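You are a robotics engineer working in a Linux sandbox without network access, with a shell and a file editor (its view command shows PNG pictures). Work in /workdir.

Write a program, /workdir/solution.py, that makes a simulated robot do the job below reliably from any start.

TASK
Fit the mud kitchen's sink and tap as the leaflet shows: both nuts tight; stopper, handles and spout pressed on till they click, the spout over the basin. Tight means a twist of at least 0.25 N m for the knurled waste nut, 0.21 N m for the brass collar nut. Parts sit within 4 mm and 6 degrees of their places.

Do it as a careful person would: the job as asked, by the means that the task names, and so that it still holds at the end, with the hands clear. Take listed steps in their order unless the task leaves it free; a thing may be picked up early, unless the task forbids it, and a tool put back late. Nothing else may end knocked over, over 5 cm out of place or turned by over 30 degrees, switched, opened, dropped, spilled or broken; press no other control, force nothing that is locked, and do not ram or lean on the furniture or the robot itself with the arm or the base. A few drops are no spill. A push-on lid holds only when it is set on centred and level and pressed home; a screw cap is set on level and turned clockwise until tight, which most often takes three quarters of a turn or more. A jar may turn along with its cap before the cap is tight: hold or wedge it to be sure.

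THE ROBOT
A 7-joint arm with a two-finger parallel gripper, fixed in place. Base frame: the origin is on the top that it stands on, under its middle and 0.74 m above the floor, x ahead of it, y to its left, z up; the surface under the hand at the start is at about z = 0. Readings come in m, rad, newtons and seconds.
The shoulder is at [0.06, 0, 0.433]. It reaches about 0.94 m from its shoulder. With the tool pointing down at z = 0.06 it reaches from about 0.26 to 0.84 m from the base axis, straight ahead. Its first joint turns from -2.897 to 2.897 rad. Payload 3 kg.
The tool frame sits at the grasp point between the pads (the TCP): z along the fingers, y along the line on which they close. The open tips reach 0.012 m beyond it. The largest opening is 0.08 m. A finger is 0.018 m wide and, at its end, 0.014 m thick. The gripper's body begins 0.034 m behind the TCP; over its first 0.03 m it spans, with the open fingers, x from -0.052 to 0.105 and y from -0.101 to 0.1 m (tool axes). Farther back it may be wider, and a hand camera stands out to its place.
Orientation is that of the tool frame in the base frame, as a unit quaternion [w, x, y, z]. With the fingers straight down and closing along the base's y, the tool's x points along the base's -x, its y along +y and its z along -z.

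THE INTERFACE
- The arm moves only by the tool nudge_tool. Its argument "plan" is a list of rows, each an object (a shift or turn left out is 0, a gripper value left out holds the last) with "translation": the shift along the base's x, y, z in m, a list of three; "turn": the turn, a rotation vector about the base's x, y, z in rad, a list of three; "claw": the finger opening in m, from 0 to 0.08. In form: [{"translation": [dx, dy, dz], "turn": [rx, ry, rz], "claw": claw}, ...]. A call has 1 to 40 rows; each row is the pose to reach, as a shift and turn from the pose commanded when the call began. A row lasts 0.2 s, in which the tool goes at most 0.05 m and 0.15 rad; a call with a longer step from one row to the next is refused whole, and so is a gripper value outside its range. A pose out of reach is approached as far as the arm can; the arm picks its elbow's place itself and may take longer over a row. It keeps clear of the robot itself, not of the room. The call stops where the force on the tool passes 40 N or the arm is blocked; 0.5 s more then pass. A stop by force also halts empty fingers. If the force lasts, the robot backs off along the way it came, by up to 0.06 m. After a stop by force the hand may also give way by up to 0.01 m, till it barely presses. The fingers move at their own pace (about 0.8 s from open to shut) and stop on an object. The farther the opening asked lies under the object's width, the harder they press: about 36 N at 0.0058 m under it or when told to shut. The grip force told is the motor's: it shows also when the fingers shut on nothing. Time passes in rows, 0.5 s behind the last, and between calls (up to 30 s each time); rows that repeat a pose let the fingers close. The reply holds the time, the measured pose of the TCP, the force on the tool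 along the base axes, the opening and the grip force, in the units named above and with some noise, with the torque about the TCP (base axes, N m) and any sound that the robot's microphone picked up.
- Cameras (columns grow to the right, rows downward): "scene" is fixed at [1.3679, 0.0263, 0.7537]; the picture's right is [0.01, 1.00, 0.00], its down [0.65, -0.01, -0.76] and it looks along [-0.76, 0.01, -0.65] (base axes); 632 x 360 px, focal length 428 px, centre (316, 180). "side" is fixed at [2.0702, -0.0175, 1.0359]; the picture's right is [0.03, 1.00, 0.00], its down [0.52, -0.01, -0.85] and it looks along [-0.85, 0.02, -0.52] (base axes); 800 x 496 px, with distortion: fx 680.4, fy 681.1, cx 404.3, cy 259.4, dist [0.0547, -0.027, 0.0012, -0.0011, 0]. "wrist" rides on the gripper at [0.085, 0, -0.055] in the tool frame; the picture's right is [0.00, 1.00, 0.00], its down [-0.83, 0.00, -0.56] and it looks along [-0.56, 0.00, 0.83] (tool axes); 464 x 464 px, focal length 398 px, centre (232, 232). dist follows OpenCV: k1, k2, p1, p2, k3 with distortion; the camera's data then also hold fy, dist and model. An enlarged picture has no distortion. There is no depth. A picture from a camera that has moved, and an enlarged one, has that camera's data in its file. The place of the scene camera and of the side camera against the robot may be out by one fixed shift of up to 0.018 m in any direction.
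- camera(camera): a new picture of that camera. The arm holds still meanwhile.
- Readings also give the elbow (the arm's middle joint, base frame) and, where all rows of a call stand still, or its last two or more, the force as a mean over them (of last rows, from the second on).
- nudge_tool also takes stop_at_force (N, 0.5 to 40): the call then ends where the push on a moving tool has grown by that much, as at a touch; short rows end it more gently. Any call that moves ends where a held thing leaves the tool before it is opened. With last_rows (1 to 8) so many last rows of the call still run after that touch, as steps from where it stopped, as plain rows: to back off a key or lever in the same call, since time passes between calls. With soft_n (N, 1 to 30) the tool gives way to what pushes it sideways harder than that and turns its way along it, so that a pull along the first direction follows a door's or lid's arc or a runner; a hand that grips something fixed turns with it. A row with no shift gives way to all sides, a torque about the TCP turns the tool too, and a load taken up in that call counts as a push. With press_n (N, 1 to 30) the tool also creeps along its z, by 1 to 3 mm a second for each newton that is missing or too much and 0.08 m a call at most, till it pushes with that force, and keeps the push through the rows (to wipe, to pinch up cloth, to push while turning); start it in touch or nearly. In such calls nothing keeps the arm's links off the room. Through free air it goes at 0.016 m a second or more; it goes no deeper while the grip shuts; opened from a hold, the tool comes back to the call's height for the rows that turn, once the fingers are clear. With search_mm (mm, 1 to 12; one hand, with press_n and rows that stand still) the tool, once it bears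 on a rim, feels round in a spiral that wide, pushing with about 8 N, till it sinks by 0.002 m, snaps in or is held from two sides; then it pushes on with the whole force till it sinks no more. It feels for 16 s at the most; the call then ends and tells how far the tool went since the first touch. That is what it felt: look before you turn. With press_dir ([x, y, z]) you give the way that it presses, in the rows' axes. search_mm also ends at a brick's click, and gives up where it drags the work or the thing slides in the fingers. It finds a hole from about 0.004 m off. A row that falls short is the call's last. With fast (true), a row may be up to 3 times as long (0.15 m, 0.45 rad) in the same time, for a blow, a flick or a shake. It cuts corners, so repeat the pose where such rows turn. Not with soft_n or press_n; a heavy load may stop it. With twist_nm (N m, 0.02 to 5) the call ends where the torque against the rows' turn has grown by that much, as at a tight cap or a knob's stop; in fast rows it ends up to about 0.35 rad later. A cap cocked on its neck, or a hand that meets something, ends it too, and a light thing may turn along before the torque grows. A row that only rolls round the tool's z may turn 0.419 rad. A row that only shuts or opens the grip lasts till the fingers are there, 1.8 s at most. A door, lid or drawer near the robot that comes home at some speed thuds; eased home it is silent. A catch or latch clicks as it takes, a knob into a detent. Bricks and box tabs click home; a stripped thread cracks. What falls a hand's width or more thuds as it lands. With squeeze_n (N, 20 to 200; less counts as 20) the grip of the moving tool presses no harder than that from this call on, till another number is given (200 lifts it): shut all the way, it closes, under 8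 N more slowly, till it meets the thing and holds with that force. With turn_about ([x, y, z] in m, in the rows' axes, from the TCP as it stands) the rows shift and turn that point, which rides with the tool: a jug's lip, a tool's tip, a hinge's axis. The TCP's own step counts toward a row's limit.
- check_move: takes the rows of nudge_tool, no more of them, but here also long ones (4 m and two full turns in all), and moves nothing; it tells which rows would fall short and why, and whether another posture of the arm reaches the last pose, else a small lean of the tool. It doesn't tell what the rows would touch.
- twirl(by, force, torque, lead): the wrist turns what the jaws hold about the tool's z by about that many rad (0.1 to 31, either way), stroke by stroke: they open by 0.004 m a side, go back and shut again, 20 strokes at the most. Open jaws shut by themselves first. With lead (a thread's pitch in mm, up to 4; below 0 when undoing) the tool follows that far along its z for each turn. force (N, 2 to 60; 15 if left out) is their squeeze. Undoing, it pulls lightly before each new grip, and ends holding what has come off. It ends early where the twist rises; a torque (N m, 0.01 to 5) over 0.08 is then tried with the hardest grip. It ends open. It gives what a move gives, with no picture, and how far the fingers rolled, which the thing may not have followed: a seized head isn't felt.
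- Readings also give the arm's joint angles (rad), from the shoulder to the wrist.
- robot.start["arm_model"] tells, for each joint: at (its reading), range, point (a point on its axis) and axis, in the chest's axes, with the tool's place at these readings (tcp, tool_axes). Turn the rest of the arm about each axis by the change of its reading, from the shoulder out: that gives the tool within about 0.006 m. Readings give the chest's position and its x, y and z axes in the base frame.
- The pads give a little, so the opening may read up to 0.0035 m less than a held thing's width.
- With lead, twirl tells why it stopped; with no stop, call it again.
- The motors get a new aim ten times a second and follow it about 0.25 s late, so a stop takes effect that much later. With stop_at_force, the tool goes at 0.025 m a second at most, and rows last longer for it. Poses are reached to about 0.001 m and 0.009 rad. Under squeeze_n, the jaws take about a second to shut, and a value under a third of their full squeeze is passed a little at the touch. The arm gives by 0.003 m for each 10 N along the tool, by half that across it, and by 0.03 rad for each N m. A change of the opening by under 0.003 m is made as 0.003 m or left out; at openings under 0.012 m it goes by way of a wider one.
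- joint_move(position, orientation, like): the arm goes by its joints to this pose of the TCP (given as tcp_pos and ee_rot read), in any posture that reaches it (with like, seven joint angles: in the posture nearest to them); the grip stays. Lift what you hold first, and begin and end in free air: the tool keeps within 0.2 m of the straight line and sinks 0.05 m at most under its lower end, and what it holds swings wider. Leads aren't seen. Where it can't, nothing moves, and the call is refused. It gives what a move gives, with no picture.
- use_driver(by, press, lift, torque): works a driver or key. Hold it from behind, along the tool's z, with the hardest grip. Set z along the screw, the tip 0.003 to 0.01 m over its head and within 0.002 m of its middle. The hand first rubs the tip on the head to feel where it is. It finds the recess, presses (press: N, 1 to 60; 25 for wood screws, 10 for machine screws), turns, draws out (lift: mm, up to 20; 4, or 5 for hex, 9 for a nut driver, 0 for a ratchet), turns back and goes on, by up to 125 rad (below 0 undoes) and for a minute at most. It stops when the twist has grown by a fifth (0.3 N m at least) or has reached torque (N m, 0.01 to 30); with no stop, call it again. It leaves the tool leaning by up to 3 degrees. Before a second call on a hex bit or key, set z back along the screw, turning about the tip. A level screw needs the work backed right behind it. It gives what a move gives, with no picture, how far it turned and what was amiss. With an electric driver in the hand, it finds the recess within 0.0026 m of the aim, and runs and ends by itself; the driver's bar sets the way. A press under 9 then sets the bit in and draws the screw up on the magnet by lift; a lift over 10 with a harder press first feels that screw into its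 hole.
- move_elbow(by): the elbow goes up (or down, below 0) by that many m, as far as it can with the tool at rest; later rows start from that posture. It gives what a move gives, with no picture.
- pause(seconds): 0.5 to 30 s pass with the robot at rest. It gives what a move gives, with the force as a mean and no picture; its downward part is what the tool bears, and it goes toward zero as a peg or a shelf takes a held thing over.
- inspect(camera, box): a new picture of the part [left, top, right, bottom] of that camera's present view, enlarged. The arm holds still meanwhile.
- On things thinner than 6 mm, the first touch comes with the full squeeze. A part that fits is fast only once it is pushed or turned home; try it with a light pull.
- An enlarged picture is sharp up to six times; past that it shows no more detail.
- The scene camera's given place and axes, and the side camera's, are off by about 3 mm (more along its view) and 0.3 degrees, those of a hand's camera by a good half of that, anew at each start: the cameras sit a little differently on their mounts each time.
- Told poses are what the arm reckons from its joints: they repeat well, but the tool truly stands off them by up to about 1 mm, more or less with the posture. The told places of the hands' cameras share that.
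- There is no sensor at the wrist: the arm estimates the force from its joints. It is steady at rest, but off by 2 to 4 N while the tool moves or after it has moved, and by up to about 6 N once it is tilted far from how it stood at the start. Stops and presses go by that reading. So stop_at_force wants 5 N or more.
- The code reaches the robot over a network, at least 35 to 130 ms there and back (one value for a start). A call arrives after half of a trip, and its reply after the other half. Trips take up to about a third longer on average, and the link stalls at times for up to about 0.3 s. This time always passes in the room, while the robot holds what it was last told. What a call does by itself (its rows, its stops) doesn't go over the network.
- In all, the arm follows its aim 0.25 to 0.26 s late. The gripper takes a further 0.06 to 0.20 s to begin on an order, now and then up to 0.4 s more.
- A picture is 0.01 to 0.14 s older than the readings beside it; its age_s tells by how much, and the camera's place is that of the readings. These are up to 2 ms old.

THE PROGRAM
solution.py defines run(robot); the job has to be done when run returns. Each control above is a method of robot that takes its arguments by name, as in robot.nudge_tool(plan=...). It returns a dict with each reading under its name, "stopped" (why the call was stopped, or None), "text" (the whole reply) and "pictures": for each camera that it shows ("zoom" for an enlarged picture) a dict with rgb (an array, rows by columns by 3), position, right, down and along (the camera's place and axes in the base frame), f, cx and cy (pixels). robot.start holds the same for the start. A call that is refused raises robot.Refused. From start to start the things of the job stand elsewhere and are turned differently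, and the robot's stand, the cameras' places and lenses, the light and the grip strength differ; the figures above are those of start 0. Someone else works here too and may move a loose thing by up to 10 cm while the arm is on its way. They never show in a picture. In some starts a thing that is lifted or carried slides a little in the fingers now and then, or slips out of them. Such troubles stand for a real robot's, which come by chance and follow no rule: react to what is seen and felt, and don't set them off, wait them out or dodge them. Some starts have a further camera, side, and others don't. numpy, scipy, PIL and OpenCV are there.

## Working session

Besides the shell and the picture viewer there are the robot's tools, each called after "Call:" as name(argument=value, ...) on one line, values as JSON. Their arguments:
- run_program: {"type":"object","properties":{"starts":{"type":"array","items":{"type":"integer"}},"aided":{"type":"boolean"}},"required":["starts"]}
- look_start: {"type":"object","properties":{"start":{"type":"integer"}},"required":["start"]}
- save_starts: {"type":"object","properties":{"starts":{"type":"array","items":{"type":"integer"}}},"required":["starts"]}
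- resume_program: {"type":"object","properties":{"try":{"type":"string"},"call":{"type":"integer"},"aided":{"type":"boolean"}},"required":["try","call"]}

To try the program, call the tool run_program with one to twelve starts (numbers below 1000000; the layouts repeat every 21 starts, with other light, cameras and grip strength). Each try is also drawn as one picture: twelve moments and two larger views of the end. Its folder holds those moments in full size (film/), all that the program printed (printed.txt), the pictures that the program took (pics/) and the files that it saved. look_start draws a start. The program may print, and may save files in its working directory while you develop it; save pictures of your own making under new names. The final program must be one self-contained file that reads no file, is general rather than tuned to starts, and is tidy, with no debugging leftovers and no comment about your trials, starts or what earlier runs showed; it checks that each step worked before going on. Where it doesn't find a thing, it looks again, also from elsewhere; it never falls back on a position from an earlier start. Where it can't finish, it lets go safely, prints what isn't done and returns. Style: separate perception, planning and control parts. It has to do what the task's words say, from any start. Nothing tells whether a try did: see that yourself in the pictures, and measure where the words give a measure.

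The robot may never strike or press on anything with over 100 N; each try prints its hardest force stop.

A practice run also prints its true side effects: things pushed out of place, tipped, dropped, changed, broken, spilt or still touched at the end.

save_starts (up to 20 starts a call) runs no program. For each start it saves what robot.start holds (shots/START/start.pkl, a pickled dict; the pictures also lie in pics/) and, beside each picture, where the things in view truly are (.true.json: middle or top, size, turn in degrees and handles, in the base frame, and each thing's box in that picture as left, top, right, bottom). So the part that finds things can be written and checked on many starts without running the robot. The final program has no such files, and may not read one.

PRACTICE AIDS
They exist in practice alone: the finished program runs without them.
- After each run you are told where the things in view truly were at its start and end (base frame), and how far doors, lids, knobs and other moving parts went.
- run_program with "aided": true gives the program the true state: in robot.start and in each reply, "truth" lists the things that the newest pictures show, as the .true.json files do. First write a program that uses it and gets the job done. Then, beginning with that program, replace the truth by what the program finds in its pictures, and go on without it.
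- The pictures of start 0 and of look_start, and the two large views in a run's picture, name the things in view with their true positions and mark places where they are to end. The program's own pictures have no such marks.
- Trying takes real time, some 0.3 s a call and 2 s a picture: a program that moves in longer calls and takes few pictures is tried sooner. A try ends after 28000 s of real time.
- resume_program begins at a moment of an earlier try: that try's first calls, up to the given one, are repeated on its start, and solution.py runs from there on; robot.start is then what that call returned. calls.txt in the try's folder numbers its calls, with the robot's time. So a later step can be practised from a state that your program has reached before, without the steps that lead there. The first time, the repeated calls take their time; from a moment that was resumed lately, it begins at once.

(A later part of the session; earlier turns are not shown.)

```bash
cd /workdir; cat src/h_job.py
```

```text
# ======================================================================================
# The job
# ======================================================================================

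ATTEMPTS = 16
TRIES_PER_GRIP = 2
TOUCH = 7                 # the growth of the force that counts as a touch
SNAG = 15                 # and as being caught
ROOM = 0.04               # the clearance at which the fingers and the elbow may move freely
FEELING_PUSH = 10         # with which a part that has missed its seat feels for it
RAKING_PUSH = 8
THREAD_LEAD = 1.5         # mm
THREAD_PUSH = 10
TWIRLS = [3] + [10] * 12
HAND_ROOM = 4.5 * MM      # left between the turning hand and the basin's rim
PRESSES = (16, 24, 30, 34)
TIGHT_FIT = 28            # the most that the gasket is pushed with
# Where along the gasket, the hand's yaw, the opening, and from which height to which (mm).
GASKET_PUSHES = ((0, np.pi / 2, 0.034, 135, 120.3), (0.032, 0, 0.004, 124, 112), (-0.032, 0, 0.004, 119, 112))
# How far a part may be off its expected pose at the first look before a grip, and at the second.
ON_TABLE = (0.006, 0.006, 0, 0, 0, 0.08), (0.002, 0.002, 0, 0, 0, 0.02)
ON_SEAT = (0.0012, 0.0012, 0.003, 0.03, 0.03, 0.1), (0.0005, 0.0005, 0.001, 0.01, 0.01, 0.02)
SURVEY_SPOTS = ((-0.08, -0.33), (-0.2, 0.0), (-0.06, 0.3))
SPARE_SPOTS = ((0.05, -0.35), (-0.22, -0.45), (-0.2, 0.3), (0.05, 0.35), (-0.1, 0.5))


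class Fitter:
    def __init__(self, robot):
        self.hand, self.planner, self.scene = Hand(robot), Planner(robot.start), Scene()
        self.held = None          # the name of the part in the fingers
        self.grip = None          # the tool's pose in that part's frame
        self.first_grip = None    # what that was when the part was taken
        self.tries = 0            # how often the part has been brought to its seat in this grip

    # ---- moving and looking ----

    def travel(self, goal, opening=None):
        """Goes to the goal by a free way. The fingers narrow at once, and widen where there is room."""
        hand, planner = self.hand, self.planner
        hand.aim, solids = hand.tool, self.scene.solids(self.held)
        if opening is not None and opening < hand.opening:
            hand.fingers(opening)
        load = carry(inv(self.grip), SHAPES[self.held].skin()) if self.held else NO_LOAD
        skin = hand_skin(hand.opening, load if opening is None else hand_skin(opening))
        postures, gaps = planner.route(hand.aim, hand.joints, goal, skin, solids)
        tools = planner.arm.forward(postures)[0]
        tools[-1] = goal
        roomy = np.flatnonzero(gaps >= ROOM)
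        if not planner.is_followed(postures, solids):
            for index in hops(postures):
                if not hand.swing(tools[index], postures[index]):
                    hand.glide(tools[index])
        elif len(roomy):
            first, last = roomy[0] if opening is not None else 0, roomy[-1] + 1
            hand.follow(tools[:first], gaps)
            hand.follow(tools[first:last], gaps[first:], opening)
            if abs(hand.joints[2] - postures[last - 1, 2]) > 0.25:      # the elbow has drifted aside
                hand.swing(hand.aim, postures[last - 1])
            hand.follow(tools[last:], gaps[last:])
        else:
            hand.follow(tools, gaps)
        if opening is not None:
            hand.fingers(opening)

    def view(self, target, distance, bearing=None, slant=0.0):
        self.travel(self.planner.viewpoint(self.hand.aim, self.hand.mount, target, distance, self.scene.solids(),
                                           self.scene.screens(), bearing, slant), 0.08)
        return self.hand.look()

    def views(self, targets, *viewpoint):
        """Pictures of those of the targets that can be looked at."""
        for target in targets:
            try:
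                yield self.view(target, *viewpoint)
            except Trouble as trouble:
                print(f"a view is left out: {trouble}")

    def survey(self):
        """Finds the worktop, the leaflet and the parts, and calibrates the camera on the way."""
        scene, hand = self.scene, self.hand
        sweep = [radius * heading(np.radians(angle)) for radius in (0.52, 0.68)
                 for angle in (30, 0, -35, 60, -65, 95, -95)]
        worktop = next((frame for frame in map(find_worktop, self.views(sweep, 0.58)) if frame is not None), None)
        if worktop is None:
            raise Trouble("the worktop is not to be seen")
        scene.set_worktop(worktop)

        overview = list(self.views([spot(worktop, *at) for at in SURVEY_SPOTS], 0.56))
        leaflet, support = find_leaflet(overview, worktop)
        note("leaflet", support, leaflet)
        if support < 0.5:
            overview += self.views([spot(worktop, -0.25, y) for y in (-0.25, 0.25)], 0.62)
            leaflet, support = find_leaflet(overview, worktop)
        scene.others["leaflet"] = LEAFLET.solids_at(leaflet)
        scene.others["unexplored"] = [box((-2000, 2000), (-2000, 2000), (0, 135))]

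        middle = spot(worktop, -0.07, 0, DECK * MM)
        around = [self.view(middle, 0.27, yaw_of(worktop) + k * np.pi / 2, 0.55) for k in range(4)]
        worktop, hand.mount = calibrate(around + overview, worktop, hand.mount)
        note("calibrated", worktop, hand.mount)
        scene.set_worktop(worktop)

        missing = [name for name in PARTS if not scene.find_handed_out(name, overview)]
        for view in self.views([spot(worktop, *at) for at in SPARE_SPOTS if missing], 0.45):
            missing = [name for name in missing if not scene.find_handed_out(name, [view])]
            if not missing:
                break
        del scene.others["unexplored"]

    def search(self, name):
        """Looks for a part afresh: on its seat or in the basin if it was last there, then round
        where it was, then all over the table."""
        scene = self.scene
        scene.lose(name)
        near = [scene.last_seen[name] * (1, 1, 0)] if name in scene.last_seen else []
        if near and apart(near[0], place(scene.seat(name))) < 0.04 and self.inspect(name):
            return
        if near and apart(near[0], place(scene.worktop)) < 0.1 and self.look_into_basin(name):
            return
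        examined = []
        for view in self.views(near + [spot(scene.worktop, *at) for at in SURVEY_SPOTS + SPARE_SPOTS], 0.45):
            if name == "gasket":      # the board may have been moved, with the spout on it
                scene.find_handed_out("spout", [view])
            for lead in scene.leads(name, view)[:3]:
                if all(apart(lead, other) > 0.025 for other in examined):
                    examined.append(lead)
                    if self.examine(name, lead):
                        return
        raise Trouble(f"the {name} is not to be seen")

    def examine(self, name, target):
        """Looks at a place from three sides, to see whether the part lies there and how."""
        distance, outward = 0.18 + 1.7 * SHAPES[name].ball[1], self.planner.arm.azimuth(target)
        views = []
        for turn in (-2, 0, 2):
            views += self.views([target], distance, outward + turn, 0.5)
        return len(views) > 1 and self.scene.find_stray(name, target, views)

    def look_into_basin(self, name):
        """Steel on steel shows only by its edges."""
        scene = self.scene
        if name != "waste nut":
            return False
        floor = scene.seat("seal")
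        view = self.view(place(floor), 0.25)
        scene.parts[name] = floor
        if not scene.confirm(name, [view], (0.004, 0.004, 0.002, 0.1, 0.1, 0), (0.045, 0.045, 0, 0, 0, 0)):
            del scene.parts[name]
        return name in scene.parts

    # ---- taking, carrying and letting go ----

    def take(self, name, planners):
        """Closes the fingers on a part, wherever it is by then, in the first grip that one of the
        planners finds. Returns which of them it was."""
        scene, hand, part = self.scene, self.hand, PARTS[name]
        for _ in range(4):
            plans = ((planner, planner(hand.aim, scene, name)) for planner in planners)
            planner, grip = next((plan for plan in plans if plan[1] is not None), (None, None))
            if grip is None:
                self.rake(name)
                raise Trouble(f"the {name} could not be gripped where it lay")
            far, near = ON_SEAT if scene.is_set_on(name) else ON_TABLE
            planned = scene.parts[name] @ grip
            try:
                self.travel(planned @ pose(-APPROACH * UP), part.opening * MM)
            except Trouble:
                self.planner.shunned.append(planned)
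                raise
            if not scene.is_still_there(name, hand.look(), far):
                scene.lose(name)
                raise Trouble(f"the {name} is no longer where it was")
            tool = scene.parts[name] @ grip
            if norm(place(tool) - place(planned)) > 0.004:
                continue
            hand.glide(tool @ pose(-0.04 * UP), 0.01)
            stopped = hand.line(tool, 0.005, stop_at_force=TOUCH + 3)
            if stopped or not scene.is_still_there(name, hand.look(), near):
                self.planner.shunned.append(tool)
                hand.glide(tool @ pose(-APPROACH * UP), 0.008)
                continue
            if apart(place(scene.parts[name] @ grip), place(hand.tool)) > 1.2 * MM:
                hand.aim = hand.tool
                hand.glide(scene.parts[name] @ grip, 0.004)
            by_its_rim = name == "seal" and abs(grip[2, 1]) < 0.3
            hand.fingers(part.width * MM if by_its_rim else 0)
            self.held, self.tries = name, 0
            self.grip = self.first_grip = settled(name, inv(scene.parts[name]) @ hand.tool)
            self.check_hold()
            return planner
        scene.lose(name)
        raise Trouble(f"the fingers do not get at the {name}")

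    def rake(self, name):
        """Drags a loose part into the open with the fingertips."""
        scene, hand = self.scene, self.hand
        tools = None if scene.is_set_on(name) else self.planner.rake(hand.aim, scene, name)
        if tools:
            way = place(tools[1]) - place(tools[0])
            self.travel(shifted(tools[0], LIFT * UP), 0.004)
            hand.sink(LIFT + 3 * MM, TOUCH, 0.003)
            hand.line(shifted(hand.aim, way), 0.003, press_n=RAKING_PUSH, press_dir=DOWNWARDS)
            hand.aim = hand.tool
            hand.rise(LIFT)
            scene.parts[name] = shifted(scene.parts[name], way)
        scene.lose(name)

    def check_hold(self, view=None):
        """Empty fingers shut. They are not shut on the soft seal's rim, so that it has to be seen."""
        name, frame = self.held, self.hand.tool @ inv(self.grip)
        self.scene.parts[name] = frame
        if self.hand.opening < 2 * MM or name == "seal" and view and colour_share(SHAPES[name], frame, view) < 0.25:
            self.held = None
            self.scene.lose(name)
            raise Trouble(f"the {name} is not in the fingers")

    def measure_hold(self):
        """Sees how the part sits in the fingers."""
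        name, view = self.held, self.hand.look()
        self.check_hold(view)
        if not self.scene.confirm_held(name, view, self.first_grip):
            raise Trouble(f"the {name} is not seen in the fingers")
        self.grip = inv(self.scene.parts[name]) @ view.tool

    def release(self, name):
        """Opens the fingers, if they hold the part, and draws them back."""
        hand = self.hand
        if self.held:
            hand.ease()
            self.held, self.scene.parts[name] = None, hand.tool @ inv(self.grip)
            opening = min(PARTS[name].opening * MM, hand.opening + 0.03)
            if hand.opening < opening:
                sag = (opening - hand.opening) / 2 * abs(hand.aim[2, 1])
                hand.run([shifted(hand.aim, sag * UP)] * 4, opening)
            away = UP if name == "basin" else -hand.aim[:3, 2]
            if hand.line(shifted(hand.aim, 0.05 * away), 0.005, stop_at_force=SNAG):
                raise Trouble(f"the fingers are caught at the {name}")

    def set_down(self):
        """Sets the held part on a free spot of the table, as nearly upright as the grip allows."""
        name, hand = self.held, self.hand
        tool = self.planner.rest(hand.aim, self.scene, name, self.grip)
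        if tool is None:
            raise Trouble(f"there is no room to set the {name} down")
        self.travel(shifted(tool, LIFT * UP))
        self.check_hold()
        self.set_down_here(LIFT + MM)

    def set_down_here(self, depth=0.4):
        name, hand = self.held, self.hand
        hand.sink(depth, TOUCH, 0.003)
        note("set down", name, unrest(name, hand.tool @ inv(self.grip)), tilt_of(hand.tool), hand.tool @ inv(self.grip) @ (0, 0, 0, 1))
        self.release(name)
        self.scene.lose(name)

    def height(self, grip=None):
        """Of the held part's foot over the table, in mm."""
        return (inv(self.scene.worktop) @ self.hand.tool @ inv(self.grip if grip is None else grip))[2, 3] / MM

    def set_on(self, name):
        """Carries the held part over its seat, lines it up and lowers it until it rests."""
        scene, hand, part = self.scene, self.hand, PARTS[name]
        seat = self.planner.seat(hand.aim, scene, name, self.grip) if self.tries < TRIES_PER_GRIP else None
        if seat is None:
            self.set_down()
            raise Trouble(f"the {name} cannot be brought to its seat in this grip")
        self.tries += 1

        def tool_at(height):
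            return shifted(seat, (height - part.set_on) * MM * UP) @ self.grip

        self.travel(tool_at(part.over + HOVER / MM))
        self.measure_hold()
        if self.planner.best_seat(hand.aim, scene, name, self.grip, [seat], -2 * MM) is None:
            raise Trouble(f"the {name} has moved in the fingers")
        if hand.lower(tool_at(part.entry + 1.5), ((part.over - part.entry) * MM + HOVER) / 4.4, TOUCH):
            depth = (self.height() - part.set_on + (0 if name == "seal" else 7)) * MM
            if name == "basin":     # the outer finger has to stay above the deck
                depth = carry(hand.tool, hand_skin(hand.opening))[:, 2].min() - (DECK + 3) * MM
            depth = min(depth, headroom(hand.tool, scene.solids(name)) + MM)
            hand.sink(depth, TOUCH, np.clip(depth / 4, CREEP, 0.004))
        if self.height() > part.set_on + 3 and part.feeling:
            hand.feel_in(FEELING_PUSH, part.feeling)
        scene.parts[name] = hand.tool @ inv(self.grip)
        note("set on", name, self.height(), place(inv(seat) @ scene.parts[name]) / MM)
        if self.height() > part.set_on + 3 or max(self.height(), self.height(self.first_grip)) < part.seat[2] - 3:
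            raise Trouble(f"the {name} does not go onto its seat")

    # ---- fixing ----

    def hold_upright(self, name):
        """Holds a part that is set on with the tool on its axis."""
        if not (self.held and is_upright(name, self.grip)):
            self.release(name)
            self.take(name, [self.planner.grip_to_fix])
            if abs(self.hand.opening / MM - PARTS[name].width) > 4:
                self.release(name)
                self.scene.lose(name)
                raise Trouble(f"the {name} is not as wide in the fingers as it should be")
            self.hand.aim = self.hand.tool
            self.hand.line(self.true_to_seat(name, self.height()), 0.001, stop_at_force=SNAG)

    def true_to_seat(self, name, height):
        """The tool's pose that has the held part on the axis of its seat, at that height."""
        seat, period = self.scene.seat(name, height), SHAPES[name].period
        turn = yaw_of(inv(seat) @ self.hand.tool @ inv(self.grip))
        return seat @ level((0, 0, 0), turn - wrap(turn, period) if period else turn) @ self.grip

    def screw(self, name):
        """The hand follows the nut down its thread only as far as it has room."""
        part, hand = PARTS[name], self.hand
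        self.hold_upright(name)
        if self.height() > part.seat[2] + 3.5:
            hand.press(part.preload)
            hand.ease()
        for turn in TWIRLS:
            room = headroom(hand.tool, self.scene.solids(name)) - HAND_ROOM
            if room < 0 and hand.opening / MM > part.width + 4:
                hand.rise(-room)
            stopped = hand.twirl(turn, part.torque, np.clip(room / MM * 2 * np.pi / turn, 0.05, THREAD_LEAD))
            if stopped:
                break
        note("screwed", name, self.height(), stopped)
        self.release(name)
        if "torque asked" not in str(stopped):
            self.scene.lose(name)
            raise Trouble(f"the {name} is not tight")

    def click(self, name):
        self.hold_upright(name)
        for force in PRESSES:
            self.hand.press(force)
            if self.hand.clicks:
                break
        note("clicked", name, self.height(), force, self.hand.clicks)
        self.release(name)
        if not self.hand.clicks:
            self.scene.lose(name)
            raise Trouble(f"the {name} has not clicked")

    def flatten(self, name):
        """The gasket is a tight fit. It is guided past the stems' shoulders by its middle and
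        then pushed down with the fingertips: astride the post, and last on either side of it."""
        scene, hand = self.scene, self.hand
        if self.held or scene.offset(name)[1] > 0.022:
            self.hold_upright(name)
            lowest = GASKET_PUSHES[0][-1] - self.grip[2, 3] / MM
            goal = self.true_to_seat(name, max(114, lowest))
            for _ in range(3):
                if hand.lower(goal, 0.002, TIGHT_FIT) or self.height() < 116:
                    break
                hand.wriggle()
            note("pushed", self.height())
            try:
                self.measure_hold()
            finally:                  # it would jam if it were pulled off again
                self.release(name)
            if scene.offset(name)[1] > 0.024 or scene.offset(name)[2] > 0.12:
                raise Trouble("the gasket sticks on the stems")
        for along, yaw, opening, start, end in GASKET_PUSHES:
            tools = [scene.seat(name, 175) @ hand_down((along, 0, 0), yaw + turn) for turn in (0, np.pi)]
            above = self.planner.nearest(hand.aim, tools, hand_skin(opening), scene.solids(name))
            self.travel(above, opening)
            hand.sink((175 - start) * MM, TOUCH, 0.005)
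            hand.lower(shifted(above, (end - 175) * MM * UP), 0.003, TIGHT_FIT)
            note("flatten", hand.tool[2, 3], hand.push)
            hand.glide(above, 0.012)
        scene.parts[name] = scene.seat(name)

    def centre(self, name):
        """Lets the basin drop in. If it lies on top of the drain, pushes it over from inside."""
        scene, hand = self.scene, self.hand
        if self.held:
            return self.release(name)
        way = place(scene.seat(name)) - place(scene.parts[name])
        frame = level(place(scene.worktop), np.arctan2(way[1], way[0]))
        tools = [frame @ hand_down((0.045, 0, 0.135), yaw) for yaw in (0, np.pi)]
        above = self.planner.nearest(hand.aim, tools, hand_skin(0.004), scene.solids())
        self.travel(above, 0.004)
        hand.sink(0.021, TOUCH)
        hand.line(shifted(hand.aim, 0.024 * frame[:3, 0]), 0.002, stop_at_force=12)
        hand.glide(above, 0.006)

    # ---- the steps ----

    def inspect(self, name):
        """Looks whether a part is on its seat, and how it sits there."""
        part, scene = PARTS[name], self.scene
        seat = scene.seat(name, (part.seat[2] + part.set_on) / 2)
        distance = 0.3 if name in ("basin", "gasket", "bridge", "spout") else 0.2
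        outward = self.planner.arm.azimuth(place(seat))
        from_the_side = outward + wrap(yaw_of(seat) + np.pi / 2 - outward, np.pi) if name == "spout" else None
        view = self.view(spot(seat, z=SHAPES[name].top / 2), distance, from_the_side, 0.6)
        scene.parts[name] = seat
        rise, tilt = ((part.set_on - part.seat[2]) / 2 + 3) * MM, max(0.05, 0.8 * part.askew)
        if not scene.confirm(name, [view], (0.003, 0.003, 0.004, tilt, tilt, 0.05),
                             (0.003, 0.003, rise, part.askew, part.askew, 0)):
            scene.lose(name)
            return False
        note("inspect", name, scene.offset(name))
        return True

    def attempt(self, name):
        """Fits the part. One that has fallen over or lies awkwardly is only set down properly.
        Returns whether the part is home."""
        scene, planner = self.scene, self.planner
        if name not in scene.parts:
            self.search(name)
        if not self.held and not scene.is_set_on(name):
            purpose = self.take(name, [planner.grip_to_set_on, planner.grip_to_set_down])
            taken_at = self.hand.aim
            self.hand.rise(LIFT)
            self.hand.clicks = 0
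            if purpose == planner.grip_to_set_down:
                planner.shunned.append(taken_at)      # should the part stay behind, another grip is tried
                self.set_down()
                return False
            self.measure_hold()
        if self.held:
            self.set_on(name)
        getattr(self, PARTS[name].fixing)(name)
        return self.inspect(name) and scene.is_home(name)

    def install(self, name):
        troubled = False
        for _ in range(ATTEMPTS):
            try:
                if troubled:
                    self.recover()
                troubled = False
                if self.attempt(name):
                    return
            except Trouble as trouble:
                print(f"{trouble}; trying again")
                troubled = self.held is not None or not troubled
        raise Trouble(f"the {name} could not be fitted")

    def recover(self):
        """Lifts the hand clear, letting go of what is fast. A part that sits badly in the fingers is set down."""
        name, hand = self.held, self.hand
        hand.yield_to_force()
        stopped = hand.line(shifted(hand.aim, LIFT * UP), 0.005, stop_at_force=TIGHT_FIT)
        if name and "force" in str(stopped):
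            self.release(name)
            self.scene.lose(name)
        if self.held:
            try:
                self.measure_hold()
            except Trouble as trouble:
                print(trouble)
                if self.held:
                    self.set_down()

    def give_up(self):
        """Leaves the hand empty and clear of the work. A held part is set down on the table or,
        failing that, on whatever is under it."""
        for step in (self.recover, self.set_down, self.set_down_here):
            try:
                if self.held or step == self.recover:
                    step()
            except Trouble as trouble:
                print(trouble)


def run(robot):
    fitter, to_do = Fitter(robot), list(PARTS)
    try:
        fitter.survey()
        while to_do:
            fitter.install(to_do[0])
            print(f"the {to_do.pop(0)} is fitted")
    except Exception as trouble:
        print(f"{trouble}; not done: {', '.join(to_do)}")
        fitter.give_up()
```

```bash
cd /workdir; cat src/b_world.py; cat src/e_planning.py
```

```text
STEM_PITCH = 58
HOLES = (-STEM_PITCH, 0, STEM_PITCH)


def nut_shape(radius, bore, height, colour):
    """A knurled ring whose rims are chamfered."""
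    solids = [drum(radius - 0.3, (1, height - 0.8), bore + 0.2), drum(radius - 1, (0, height), bore + 1.2)]
    rims = ((radius - 0.8, height), (radius, height - 0.8), (bore + 1, height), (bore, height - 1), (radius - 0.2, 1))
    return Shape(solids, [circle(r, z) for r, z in rims], colour, height * MM, reversible=True)


def plate_solids(zs, bores, inset=0.0):
    """The gasket or the bridge: a bar with a hole for each of the three stems."""
    spans = ((inset - 22, 29), (-29, 29), (-29, 22 - inset))
    return [box(xs, (inset - 19, 19 - inset), zs, bore + inset).at(pose((x * MM, 0, 0)))
            for x, xs, bore in zip(HOLES, spans, bores)]


def gasket_shape():
    """Of its rounded edges only the outline shows."""
    bores, heights = (7, 9.9, 7), (1.1, 3.9)
    edges = [frame_edges((-78.9, 78.9), (-17.9, 17.9), z, tube=1.1) for z in heights]
    edges += [circle(bore + 1.1, z, (x, 0), tube=1.1) for x, bore in zip(HOLES, bores) for z in heights]
    return Shape(plate_solids(heights, bores) + plate_solids((0, 5), bores, 0.9), edges, "black", 0.005, np.pi, True)


def bridge_shape():
    """Its holes are chamfered."""
    bores = (6.7, 9.7, 6.7)
    edges = [frame_edges((-80, 80), (-19, 19), z) for z in (0, 20)]
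    edges += [circle(r, z, (x, 0)) for x, bore in zip(HOLES, bores) for r, z in ((bore + 1.1, 20), (bore, 18.9))]
    return Shape(plate_solids((0, 20), np.add(bores, 0.55)), edges, "steel", 0.02, np.pi, True)


def handle_shape(colour):
    """A hub with a cross of four arms, whose edges are rounded."""
    corners = [(y, z) for y in (-3.5, 3.5) for z in (17, 22.5)]
    arm = [((11, *corner), (20, *corner)) for corner in corners]
    arm += [((20, *corners[i]), (20, *corners[j])) for i, j in ((0, 1), (1, 3), (3, 2), (2, 0))]
    edges = [line(*carry(level((0, 0, 0), k * np.pi / 2), np.array(ends)), tube=2, pitch=1.5)
             for k in range(4) for ends in arm]
    solids = [drum(10.8, (0, 11)), drum(9.5, (11, 24)), drum(8.7, (24, 26)),
              box((-21.3, 21.3), (-4.8, 4.8), (15.7, 23.9)), box((-4.8, 4.8), (-21.3, 21.3), (15.7, 23.9))]
    return Shape(solids, edges + [circle(11, 1), circle(9, 26)], colour, 0.024, np.pi / 2)


def spout_shape():
    """The origin is under the socket and the nozzle lies along +x."""
    bend = np.linspace(0, np.pi / 2, 5)
    path = ([(0, 0, 31)] + [(37 - 37 * np.cos(a), 0, 70.5 + 37 * np.sin(a)) for a in bend]
            + [(67 + 18 * np.sin(a), 0, 89.5 + 18 * np.cos(a)) for a in bend] + [(85, 0, 73)])
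    solids = [drum(11.7, (0, 19)), drum(8.5, (19, 31)), drum(9, (60, 72), at=(85, 0))]
    edges = [line(*path, tube=8), line((0, 0, 1), (0, 0, 18), tube=12, pitch=1.5),
             line((85, 0, 61), (85, 0, 71), tube=9.3, pitch=1.5), circle(12, 0), circle(12, 19.3),
             circle(9, 28.5), circle(9.3, 60, (85, 0)), circle(9.3, 72, (85, 0))]
    return Shape(solids + [rod(7.6, a, b) for a, b in zip(path, path[1:])], edges, "steel", 0.112, 2 * np.pi)


SHAPES = {
    "basin": Shape([drum(90.7, (59, 60.5), 80), drum(80, (45, 59), 77), drum(76.5, (30, 45), 73.5),
                    drum(73, (15, 30), 70), drum(69, (2.5, 15), 66), drum(65, (0, 2.5), 13.5)],
                   [circle(91, 60.2), circle(79.5, 60), circle(13.3, 2)], "steel", 0.06),
    "seal": Shape([drum(24, (1, 3), 13.2), drum(23.1, (0, 4), 14.1)],
                  [circle(r, z, tube=1.1) for r in (22.9, 14.3) for z in (1.1, 2.9)], "red", 0.004, reversible=True),
    "waste nut": nut_shape(23, 12.3, 18, "steel"),
    "stopper": Shape([drum(8.5, (0, 7)), drum(16.6, (7, 11.8)), drum(7.4, (11.8, 26)), drum(5.6, (26, 29))],
                     [circle(17, 7.3), circle(16.8, 12), circle(5.9, 29),
                      line((0, 0, 13), (0, 0, 26), tube=7.7, pitch=1.5)], "black", 0.012),
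    "gasket": gasket_shape(),
    "bridge": bridge_shape(),
    "collar nut": nut_shape(16, 9.25, 13, "brass"),
    "red handle": handle_shape("red"),
    "blue handle": handle_shape("blue"),
    "spout": spout_shape(),
}

# Between the fingers, which close along its y, the seal is oval.
SQUEEZED_SEAL = Shape(SHAPES["seal"].solids, [rows * (1, 0.94, 1, 1, 1, 1, 1) for rows in SHAPES["seal"].edges],
                      "red", 0.004)

# The seal is handed out on a wooden rest, the gasket and the spout on a wooden board.
REST_HEIGHT = {"seal": 0.0154, "gasket": 0.020, "spout": 0.0104}
SEAL_REST = [drum(50, (0, 8)), drum(30, (8, 16))]
BOARD = [box((-105, 105), (-50, 50), (0, 10))] + [box((x - 4, x + 4), (-7, 48), (10, 20)) for x in (-10, 50)]
SPOUT_ON_BOARD = pose((-0.081, -0.028, REST_HEIGHT["spout"]), (0, 0.03, 0))
BOARD_WITH_SPOUT = Shape(
    BOARD + SHAPES["spout"].solids_at(SPOUT_ON_BOARD),
    [frame_edges((-105, 105), (-50, 50), 10)] + SHAPES["spout"].edges_at(SPOUT_ON_BOARD),
    "no table", 0.01, 2 * np.pi)

# The leaflet leans back from its front edge, which lies along y; it faces +x.
LEAFLET_TOP = (-153, 265)
LEAFLET = Shape(
    [box((-193, 0), (-210, 210), (0, 6))]
    + [box((-193 + 30 * k / 8, LEAFLET_TOP[0] * k / 8 - 6), (-210, 210), (33 * k, 33 * k + 33)) for k in range(8)],
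    [line((0, -210, 0), (0, 210, 0), (LEAFLET_TOP[0], 210, LEAFLET_TOP[1]),
          (LEAFLET_TOP[0], -210, LEAFLET_TOP[1]), (0, -210, 0))], period=2 * np.pi)


# The worktop's frame: the origin is on the table under the drain, x points to the front
# and y to the side of the blue dot.
DECK = 94
STEM_LINE = -136
DOTS = {"red": -100, "blue": 100}
DOT_RADIUS = 7.8
DECK_X, DECK_Y = (-174, 106), (-160, 160)
STEMS = (-STEM_PITCH, STEM_PITCH)

WORKTOP = Shape(
    [box(DECK_X, DECK_Y, (76, DECK), bore=81.5), box(DECK_X, DECK_Y, (0, 76), bore=100),
     drum(26, (0, 35.5)), drum(12, (35.5, 51)), drum(8, (DECK, 116), at=(STEM_LINE, 0)),
     drum(9, (116, 135), at=(STEM_LINE, 0)), drum(6, (135, 151), at=(STEM_LINE, 0))]
    + [drum(r, zs, at=(STEM_LINE, y)) for y in STEMS for r, zs in ((6, (DECK, 124)), (4, (124, 134)))]
    + [drum(DOT_RADIUS, (DECK, DECK + 0.1), at=(STEM_LINE, y)) for y in DOTS.values()],
    [circle(DOT_RADIUS, DECK, (STEM_LINE, y)) for y in DOTS.values()]
    + [line((STEM_LINE, y, 98), (STEM_LINE, y, 121), tube=6) for y in STEMS]
    + [line((STEM_LINE, y, 125), (STEM_LINE, y, 133), tube=4, pitch=1) for y in STEMS]
    + [line((STEM_LINE, 0, 137), (STEM_LINE, 0, 150), tube=6, pitch=1)]
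    + [circle(81.5, DECK), circle(26, 35.5), circle(8.7, 51), frame_edges(DECK_X, DECK_Y, DECK)])


@dataclass
class Part:
    """Where a part belongs and how it is held, in mm. Heights are those of its foot."""
    seat: tuple               # its place at the end, in the worktop's frame
    over: float               # the top of what it goes over or into
    entry: float              # where the close fit begins
    set_on: float             # how far down it goes without force
    grip: float               # the TCP's height above its foot
    opening: float            # of the fingers before they shut on it
    width: float              # that the fingers read when they hold it
    fixing: str = "release"
    turn: float = 0.0         # of its seat against the worktop
    torque: float = 0.0       # N m, with a margin over what counts as tight
    preload: float = 10.0     # the push that brings a nut down to its thread
    feeling: float = 3.0      # how widely it may be felt into its seat
    cant: float = 0.0         # it goes in tipped away from the fingers by this angle
    askew: float = 0.0        # the angle at which it may hang until the next part takes it down


PARTS = {
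    "basin": Part((0, 0, 36), DECK, 63, 59, 46.5, 45, 4.5, "centre", feeling=0, cant=0.1),
    "seal": Part((0, 0, 38.5), 51, 51, 50, 13, 65, 43.4, feeling=0, askew=0.25),
    "waste nut": Part((0, 0, 43), 51, 52, 51, 21, 62, 44, "screw", torque=0.35, preload=26),
    "stopper": Part((0, 0, 54), 61, 61, 55.5, 27, 48, 14.5, "click"),
    "gasket": Part((STEM_LINE, 0, DECK), 151, 135, 132, 6, 56, 37, "flatten", np.pi / 2, feeling=0),
    "bridge": Part((STEM_LINE, 0, 99), 151, 135, 99, 23, 60, 37.5, turn=np.pi / 2),
    "collar nut": Part((STEM_LINE, 0, 119), 151, 135, 128, 14, 50, 30.5, "screw", torque=0.3),
    "red handle": Part((STEM_LINE, STEMS[0], 122), 134, 134, 123.5, 20, 60, 32, "click"),
    "blue handle": Part((STEM_LINE, STEMS[1], 122), 134, 134, 123.5, 20, 60, 32, "click"),
    "spout": Part((STEM_LINE, 0, 134.5), 151, 151, 136, 83, 50, 15, "click", feeling=5),
}

PLATES = ("gasket", "bridge")

TABLE = box((-2000, 2000), (-2000, 2000), (-50, 0))
ROBOT_STAND = [box((-210, 149), (-130, 221), (66, 103)), drum(85, (0, 520), at=(60, 0)),
               drum(38, (0, 1200), at=(-170, 170))]

# The hand, in the tool's frame: body, counterweight, camera with its arm, flange with its lug, cable.
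HAND = [box((-19, 19), (-102, 102), (-106, -34)), box((-52, -19), (-16, 16), (-82, -46)),
        box((75, 111), (-18, 18), (-85, -49)), box((19, 75), (-12, 12), (-100, -70)),
        drum(47, (-150, -106)), box((-33, 33), (-103, -30), (-150, -106)), box((-15, 15), (45, 107), (-128, -85))]


def finger_solids(opening):
    """The two fingers in the tool's frame."""
    half = opening / MM / 2
    return [box((-wide, wide), (side * (half + inner), side * (half + outer)), zs) for side in (-1, 1)
            for wide, inner, outer, zs in ((9.5, 0, 14.5, (-7, 12)), (10, 3, 20, (-22, -7)),
                                           (10.5, 3, 25.5, (-35, -22)))]


# ======================================================================================
# Planning
# ======================================================================================

class Kinematics:
    """The arm's joints, for whole stacks of postures."""

    def __init__(self, start):
        model = start["arm_model"]
        chest = np.array(start["chest position"])
        self.zero, self.limits = np.array(model["at"]), np.array(model["range"])
        self.points, self.axes = np.array(model["point"]) + chest, unit(np.array(model["axis"]))
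        self.tool = tool_pose(start)
        self.shoulder = self.points[0]

    def forward(self, joints):
        """The tool's poses, and each joint's axis and a point on it."""
        turn, shift = np.tile(np.eye(3), (len(joints), 1, 1)), np.zeros((len(joints), 3))
        axes, points = [], []
        for axis, point, angle in zip(self.axes, self.points, (joints - self.zero).T):
            axes.append(turn @ axis)
            points.append(turn @ point + shift)
            turn = turn @ Rotation.from_rotvec(np.outer(angle, axis)).as_matrix()
            shift = points[-1] - turn @ point
        frames = np.tile(np.eye(4), (len(joints), 1, 1))
        frames[:, :3, :3], frames[:, :3, 3] = turn, shift
        return frames @ self.tool, np.stack(axes, 1), np.stack(points, 1)

    def azimuth(self, points):
        return np.arctan2(points[..., 1] - self.shoulder[1], points[..., 0] - self.shoulder[0])

    def correction(self, joints, tools, elbow_free):
        """The least change of the joints that takes them to the tool poses, and the poses' errors."""
        reached, axes, points = self.forward(joints)
        turn = Rotation.from_matrix(tools[:, :3, :3] @ np.swapaxes(reached[:, :3, :3], 1, 2)).as_rotvec()
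        error = np.c_[place(tools) - place(reached), turn]
        slopes = np.concatenate([np.cross(axes, place(reached)[:, None] - points), axes], 2)
        slopes[:, 2] *= elbow_free
        step = slopes @ np.linalg.solve(np.swapaxes(slopes, 1, 2) @ slopes + 2e-4 * np.eye(6), error[..., None])
        return step[..., 0] / np.maximum(1, np.abs(step).max(1) / 0.4), np.abs(error).max(1)

    def slack(self, joints):
        """How far each posture stays from the joints' ends."""
        slack = np.minimum(joints - self.limits[:, 0], self.limits[:, 1] - joints)
        return np.minimum(slack.min(1), joints[:, 3] - STRAIGHTEST_ELBOW)

    def solve(self, tools, seed=None):
        """Joints for each tool pose, and their slack (below 0: out of reach).

        They are the ones nearest to the seed, or else the ones with the elbow upright."""
        tools = np.asarray(tools)
        azimuth = self.azimuth(place(tools) - 0.21 * tools[:, :3, 2])
        middle = self.limits[6].mean() if seed is None else seed[6]
        roll = middle + wrap(azimuth - np.arctan2(-tools[:, 0, 1], tools[:, 1, 1]) - middle)
        joints = np.c_[azimuth, np.tile([0.4, 0, 2.0, 0, 0.8], (len(tools), 1)), roll]
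        if seed is not None:
            joints[:] = seed
        for _ in range(30):
            step, error = self.correction(joints, tools, False)
            if error.max() < 1e-4:
                break
            joints += step
        joints[:, 6] = middle + wrap(joints[:, 6] - middle)
        return joints, np.where(error < 5e-4, self.slack(joints), -1.0)

    def follow(self, postures):
        """The joints that the arm takes when it is only told where the tool is in these postures.

        It moves them as little as it can; so the elbow drifts, and a nearly straight wrist may flip over."""
        joints = [postures[0]]
        for tool in self.forward(postures[1:])[0]:
            joints.append(joints[-1] + self.correction(joints[-1][None], tool[None], True)[0][0])
        return np.array(joints)

    def link_balls(self, joints):
        """Middles of balls of LINK_RADIUS that cover the elbow, the forearm and the wrist."""
        tools, axes, points = self.forward(joints)
        elbow, wrist, across = points[:, 3], points[:, 5], axes[:, 5]
        balls = [wrist + share * (elbow - wrist) + side * across
                 for share in (0, 0.15, 0.3, 0.45) for side in (-0.005, 0.07)]
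        balls += [wrist + share * (elbow - wrist) for share in (0.6, 0.8)]
        balls += [elbow + side * axes[:, 3] for side in (-0.06, 0, 0.06)]
        balls += [place(tools) - back * tools[:, :3, 2] for back in (0.17, 0.21, 0.24)]
        return np.stack(balls, 1)


def tool_pose(reading):
    w, x, y, z = reading["ee_rot"]
    return pose(reading["tcp_pos"], Rotation.from_quat([x, y, z, w]).as_rotvec())


STRAIGHTEST_ELBOW = 0.54
LINK_RADIUS = 0.06
JOINT_SLACK = 0.06
FAR = 0.08                # clearances beyond this are not told apart
PATH_CLEARANCE = 0.02
HAND_SKIN = np.vstack([solid.skin(10 * MM) for solid in HAND])
NO_LOAD = np.zeros((0, 3))


def hand_skin(opening, load=NO_LOAD):
    return np.vstack([HAND_SKIN, load] + [solid.skin(5 * MM) for solid in finger_solids(opening)])


GRIP_GAP = -0.5 * MM
APPROACH = 0.06           # from this far back the hand looks at a part before it takes it
LIFT = 0.04
HOVER = 0.015             # from this far over its seat a part is lined up
BASIN_WALL = 0.245        # its slope
BASIN_SAG = 0.087
RAKE = 0.07               # how far a part is dragged out of a tight corner
FINGERTIP = 0.012
ROUGH_LEANS = (0, 0.3, 0.55, 0.7, 0.85)
LEANS = np.array([hand_down((0, 0, 0), 0, pitch, roll) for pitch in np.arange(-0.7, 1.01, 0.1)
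< truncated lines 290-380 >
... that grip: the cost, and the tool's pose over the origin, for each lean of the hand.

    The part comes as near to the table as the hand lets it."""
    load = carry(inv(grip), SHAPES[name].skin())
    part_low = carry(LEANS, load)[..., 2].min(1)
    hand_low = carry(LEANS, hand_skin(PARTS[name].opening * MM))[..., 2].min(1)
    fall = (part_low - hand_low + 2 * MM).clip(0)
    costs = unrest(name, LEANS @ inv(grip)) + 30 * fall + 0.1 * np.arccos(-LEANS[:, 2, 2]) ** 2
    tools = LEANS.copy()
    tools[:, :3, 3] = -carry(LEANS, load).mean(1) * (1, 1, 0) + np.outer(fall - part_low, UP)
    return costs, tools


def headroom(tool, solids):
    """How far the hand can go down before its body meets one of the solids."""
    depths = np.arange(0, FAR, 0.5 * MM)
    free = distance_to(solids, carry(tool, HAND_SKIN) - depths[:, None, None] * UP, MM).min(1) > 0
    return depths[np.argmin(np.r_[free[:-1], False])]


def hops(postures):
    """The indices that cut a route into short pieces, each of them straight in the joints."""
    bends = 1 + np.flatnonzero(np.abs(np.diff(postures, 2, axis=0)).max(1) > 1e-6)
    corners = [0, *bends, len(postures) - 1]
    return [round(index) for first, last in zip(corners, corners[1:])
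            for index in np.linspace(first, last, 2 + (last - first) // 16)[1:]]


class Planner:
    def __init__(self, start):
        self.arm = Kinematics(start)
        self.shunned = []         # tool poses that have not served

    def clearance(self, joints, skin, solids):
        """For each posture, the gap between the solids and the hand's skin or the arm."""
        hand = distance_to([*solids, *ROBOT_STAND], carry(self.arm.forward(joints)[0], skin), FAR).min(1)
        return np.minimum(hand, self.link_clearance(joints, solids))

    def link_clearance(self, joints, solids):
        return distance_to([*solids, TABLE], self.arm.link_balls(joints), FAR + LINK_RADIUS).min(1) - LINK_RADIUS

    def is_followed(self, postures, solids):
        """Whether the arm keeps near enough to the postures when it is led by the tool."""
        joints = self.arm.follow(postures)
        return (np.abs(joints - postures).max() < 0.9 and self.arm.slack(joints).min() > 0
                and self.link_clearance(joints, solids).min() > 0.01)

    def is_reached(self, postures, solids):
        """Whether the arm stays clear when the tool leads it to the first posture from each of the others."""
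        return all(self.link_clearance(self.arm.follow(np.linspace(other, postures[0], 10)), solids).min() > 0
                   for other in postures[1:])

    def via(self, end, height):
        """Joints that hold the tool at the height, as nearly over its place at the end's joints as they can."""
        tool = self.arm.forward(end[None])[0][0]
        outward = heading(self.arm.azimuth(place(tool)))
        rise = max(0, height - tool[2, 3]) * UP
        shifts = np.arange(-0.24, 0.25, 0.02)
        tools = np.array([shifted(tool, rise + shift * outward) for shift in shifts])
        margins = np.array([0.1, 0.1, 0.1, 0.15, 0.3, 0.15, 0.3])
        low, high = self.arm.limits[:, 0] + margins, self.arm.limits[:, 1] - margins
        low[3] = STRAIGHTEST_ELBOW + margins[3]
        joints = self.arm.solve(tools, end)[0].clip(low, high)
        missed = norm(place(self.arm.forward(joints)[0]) - place(tools), axis=1)
        return joints[np.argmin(np.abs(shifts) + 10 * missed)]

    def route(self, start, posture, goal, skin, solids):
        """Postures from start to goal, with their clearances, over the lowest way that is free."""
        last, slack = self.arm.solve([goal])
        if slack[0] < 0:
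            raise Trouble("a place is out of reach")
        ends = np.vstack([self.arm.solve([start], posture)[0], last])
        gaps = self.clearance(ends, skin, solids)
        lowest = min(start[2, 3], goal[2, 3])
        best = None
        for height in [None] + list(np.arange(lowest + 0.03, 0.52, 0.035)):
            stations = ends if height is None else [ends[0], *(self.via(end, height) for end in ends), ends[1]]
            joints = np.vstack([np.linspace(a, b, 2 + int(np.abs(b - a).max() / 0.03))[:-1]
                                for a, b in zip(stations, stations[1:])] + [ends[1]])
            points = place(self.arm.forward(joints)[0])
            gap = self.clearance(joints, skin, solids)
            needed = np.min([g - MM + 0.15 * norm(points - place(end), axis=1)
                             for g, end in zip(gaps, (start, goal))], axis=0).clip(max=PATH_CLEARANCE)
            spare = (gap - needed).min()
            if best is None or spare > best[0]:
                best = spare, joints, gap
            if spare >= 0:
                break
        spare, joints, gap = best
        if spare < 0 and gap.min() < min(5 * MM, gaps.min() - MM):
            raise Trouble("no way is free")
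        return joints, gap

    def choose(self, options, skin, solids, gap, accept=lambda index: True):
        """The index of the best of the options (cost, tool poses) that is in reach, clear of
        the solids by the gap and accepted; None if there is none."""
        if not options:
            return None
        counts = np.cumsum([0] + [len(tools) for _, tools in options])
        joints, slack = self.arm.solve([tool for _, tools in options for tool in tools])
        slack = np.minimum.reduceat(slack, counts[:-1])
        twist = np.maximum.reduceat(np.abs(joints[:, 4]), counts[:-1])
        costs = np.array([cost for cost, _ in options]) + 2 * ramp(slack, 0.3, 0) ** 2 + 1.5 * ramp(twist, 1.1, 1.7)
        best, lowest = None, np.inf
        for index in np.argsort(costs):
            if slack[index] >= JOINT_SLACK and costs[index] < lowest:
                postures = joints[counts[index]:counts[index + 1]]
                least = self.clearance(postures, skin, solids).min()
                cost = costs[index] + ramp(least, gap + 0.015, gap)
                if least >= gap and cost < lowest and self.is_reached(postures, solids) and accept(index):
                    best, lowest = index, cost
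        return best

    def effort(self, start, tools):
        """A small cost for the way that the joints have to go."""
        joints = self.arm.solve([start, *tools])[0]
        return 0.1 * np.abs(joints[1:] - joints[0]).max(1)

    def nearest(self, start, tools, skin, solids):
        """Of like tool poses, the one that suits the arm best."""
        best = self.choose([(effort, [tool]) for effort, tool in zip(self.effort(start, tools), tools)], skin, solids, 0)
        if best is None:
            raise Trouble("a place is out of reach")
        return tools[best]

    def viewpoint(self, start, mount, target, distance, solids, screens, bearing=None, slant=0.0):
        """A tool pose whose camera looks at the target from the distance: if it can, along the
        bearing and slanted that much from straight down."""
        tools, costs = [], []
        camera_tilt = tilt_of(mount)
        for yaw in np.arange(0, 2 * np.pi, np.pi / 8) + (bearing or 0.0):
            for lean in slant + np.array([0, -0.2, 0.2, -0.4, 0.4]):
                tool = hand_down((0, 0, 0), yaw, camera_tilt - lean)
                camera = tool @ mount
                tools.append(shifted(tool, target - distance * camera[:3, 2] - place(camera)))
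                costs.append(3 * abs(lean - slant) + (0 if bearing is None else 1.5 * abs(wrap(yaw - bearing))))
        costs = costs + self.effort(start, tools)

        def in_sight(index):
            sight = np.linspace(target, place(tools[index] @ mount), 40)[10:]
            return distance_to(screens + ROBOT_STAND, sight, 0.01).min() >= 0.01

        best = self.choose([(c, [t]) for c, t in zip(costs, tools)], hand_skin(0.08), solids, PATH_CLEARANCE, in_sight)
        if best is None:
            raise Trouble("no viewpoint is in reach")
        return tools[best]

    def failures_at(self, tool):
        return sum(norm(place(tool) - place(other)) < 0.015 and norm(turn_between(tool, other)) < 0.3
                   for other in self.shunned)

    def grip(self, start, scene, name, choices, accept):
        """The best of the grips (cost, tool pose in the part's frame) that takes the part where it lies
        and is accepted; None if there is none."""
        frame, opening = scene.parts[name], PARTS[name].opening * MM
        skin = hand_skin(opening)
        choices = [(cost, grip) for cost, grip in choices if carry(frame @ grip, skin)[:, 2].min() > GRIP_GAP]
        tools = [frame @ grip for _, grip in choices]
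        options = [(cost + effort + 4 * self.failures_at(tool),
                    [tool, tool @ pose(-APPROACH * UP), shifted(tool, LIFT * UP)])
                   for (cost, _), effort, tool in zip(choices, self.effort(start, tools), tools)]
        solids = [solid for solid in scene.solids(name) if solid is not TABLE]
        best = self.choose(options, skin, solids, GRIP_GAP, lambda index: accept(tools[index], choices[index][1]))
        return None if best is None else choices[best][1]

    def grip_to_fix(self, start, scene, name):
        choices = [(cost, grip) for cost, grip in grips(name) if is_upright(name, grip)]
        return self.grip(start, scene, name, choices, lambda tool, grip: True)

    def grip_to_set_on(self, start, scene, name):
        def reaches_seat(tool, grip):
            return self.seat(tool, scene, name, settled(name, grip)) is not None

        def turns_freely(tool, grip):
            skin = carry(shifted(tool, 5 * MM * UP) @ inv(settled(name, grip)), SHAPES[name].skin())
            return distance_to(scene.solids(name), skin, 0.01).min() > 3 * MM and reaches_seat(tool, grip)

        if scene.parts[name][2, 2] < np.cos(0.5):
            choices = self.fallen_grips(scene, name) if name in ("basin", "spout") else []
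            return self.grip(start, scene, name, choices, reaches_seat)
        grip = self.grip(start, scene, name, grips(name), reaches_seat)
        return self.grip(start, scene, name, skewed_grips(name), turns_freely) if grip is None else grip

    def grip_to_set_down(self, start, scene, name):
        choices = [(cost + 5 * ways_to_set_down(name, grip)[0].min(), grip)
                   for cost, grip in self.fallen_grips(scene, name)]
        return self.grip(start, scene, name, choices,
                         lambda tool, grip: self.rest(tool, scene, name, grip) is not None)

    @staticmethod
    def fallen_grips(scene, name):
        """The grips that come from above, close about level and keep the open hand off the part."""
        frame, skin = scene.parts[name], SHAPES[name].skin(4 * MM)
        hand = HAND + finger_solids(PARTS[name].opening * MM)
        choices = side_grips(name) + rough_grips(name, frame) or grips(name)
        return [(cost + 0.3 * tilt_of(frame @ grip) ** 2, grip) for cost, grip in choices
                if (frame @ grip)[2, 2] < -np.cos(1.1) and abs((frame @ grip)[2, 1]) < 0.6
                and distance_to(hand, carry(inv(grip), skin), 0.01).min() > 2 * MM]

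    def rest(self, start, scene, name, grip):
        """The tool's pose that sets the held part down on a free spot of the table; None if there is none."""
        costs, tools = ways_to_set_down(name, grip)
        solids, radius = [solid for solid in scene.solids(name) if solid is not TABLE], SHAPES[name].ball[1]
        points = np.mean(list(itertools.combinations_with_replacement(scene.bare_spots, 2)), 1)
        rooms = distance_to(solids, points, 0.2)
        awkwardness = 2 * np.abs(apart(points, self.arm.shoulder) - 0.55) + 2 * ramp(rooms, radius + 0.06, radius)
        options = []
        for awkward, point in sorted(zip(awkwardness + (rooms < radius), points), key=lambda pair: pair[0])[:8]:
            for index in np.argsort(costs)[[0, 1, 3, 7, 15, 31]]:
                for turn in np.arange(-np.pi, np.pi, np.pi / 4):
                    tool = level(point, self.arm.azimuth(point) + turn) @ tools[index]
                    options.append((5 * costs[index] + awkward + 0.3 * abs(np.sin(turn)),
                                    [tool, tool @ pose(-0.05 * UP), shifted(tool, LIFT * UP)]))
        skin = hand_skin(PARTS[name].opening * MM, carry(inv(grip), SHAPES[name].skin()))
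        best = self.choose(options, skin, solids, 0.012)
        return None if best is None else options[best][1][0]

    def rake(self, start, scene, name):
        """Where the shut fingers bear on a part that cannot be gripped, and the shift by which they
        drag it into the open; None if there is no such way."""
        skin = carry(scene.parts[name], SHAPES[name].skin(3 * MM))
        aside = apart(skin, skin.mean(0))
        core = skin[aside < aside.min() + 6 * MM]
        top = np.r_[core.mean(0)[:2], core[:, 2].max()]
        floor = np.r_[top[:2], skin[:, 2].min() - 4 * MM]
        solids = [solid for solid in scene.solids(name) if solid is not TABLE]
        options = []
        for way in RAKE * heading(np.arange(0, 2 * np.pi, np.pi / 6)):
            rooms = distance_to(solids, skin + 5 * MM * UP + np.linspace(0, way, 8)[:, None], FAR).min(1)
            borne = distance_to(scene.solids(name), floor + way, FAR) <= 0
            if rooms.min() > min(rooms[0], 0) - MM and borne and scene.in_bounds((top + way)[None])[0]:
                cost = 4 * ramp(rooms[-1], FAR, 0) + 8 * abs(apart(top + way, self.arm.shoulder) - 0.55)
                tools = [(lean, hand_down(top + tip_depth(lean) * UP, yaw, lean))
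                         for yaw in np.arange(0, 2 * np.pi, np.pi / 8) for lean in ROUGH_LEANS]
                options += [(cost + lean, [tool, shifted(tool, way), shifted(tool, LIFT * UP)]) for lean, tool in tools]
        best = self.choose(options, hand_skin(0), solids, 2 * MM)
        return None if best is None else options[best][1][:2]

    def seat(self, start, scene, name, grip):
        """Of the part's like poses on its seat, the one that suits the arm best; None if none does."""
        turns = np.arange(0, 2 * np.pi - 0.01, SHAPES[name].period or np.pi / 8)
        cant = pose(turn=PARTS[name].cant * unit(np.cross(place(grip), UP)))
        seats = [scene.seat(name, PARTS[name].set_on) @ level((0, 0, 0), turn) @ cant for turn in turns]
        return self.best_seat(start, scene, name, grip, seats, 0)

    def best_seat(self, start, scene, name, grip, seats, gap):
        part = PARTS[name]
        rise = (part.over - part.set_on) * MM + HOVER
        efforts = self.effort(start, [seat @ grip for seat in seats])
        options = [(effort, [shifted(seat @ grip, height * UP) for height in (0.004, rise)])
                   for effort, seat in zip(efforts, seats)]
        opening = part.width if name == "basin" else part.opening
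        best = self.choose(options, hand_skin(opening * MM), scene.solids(name), gap)
        return None if best is None else seats[best]
```

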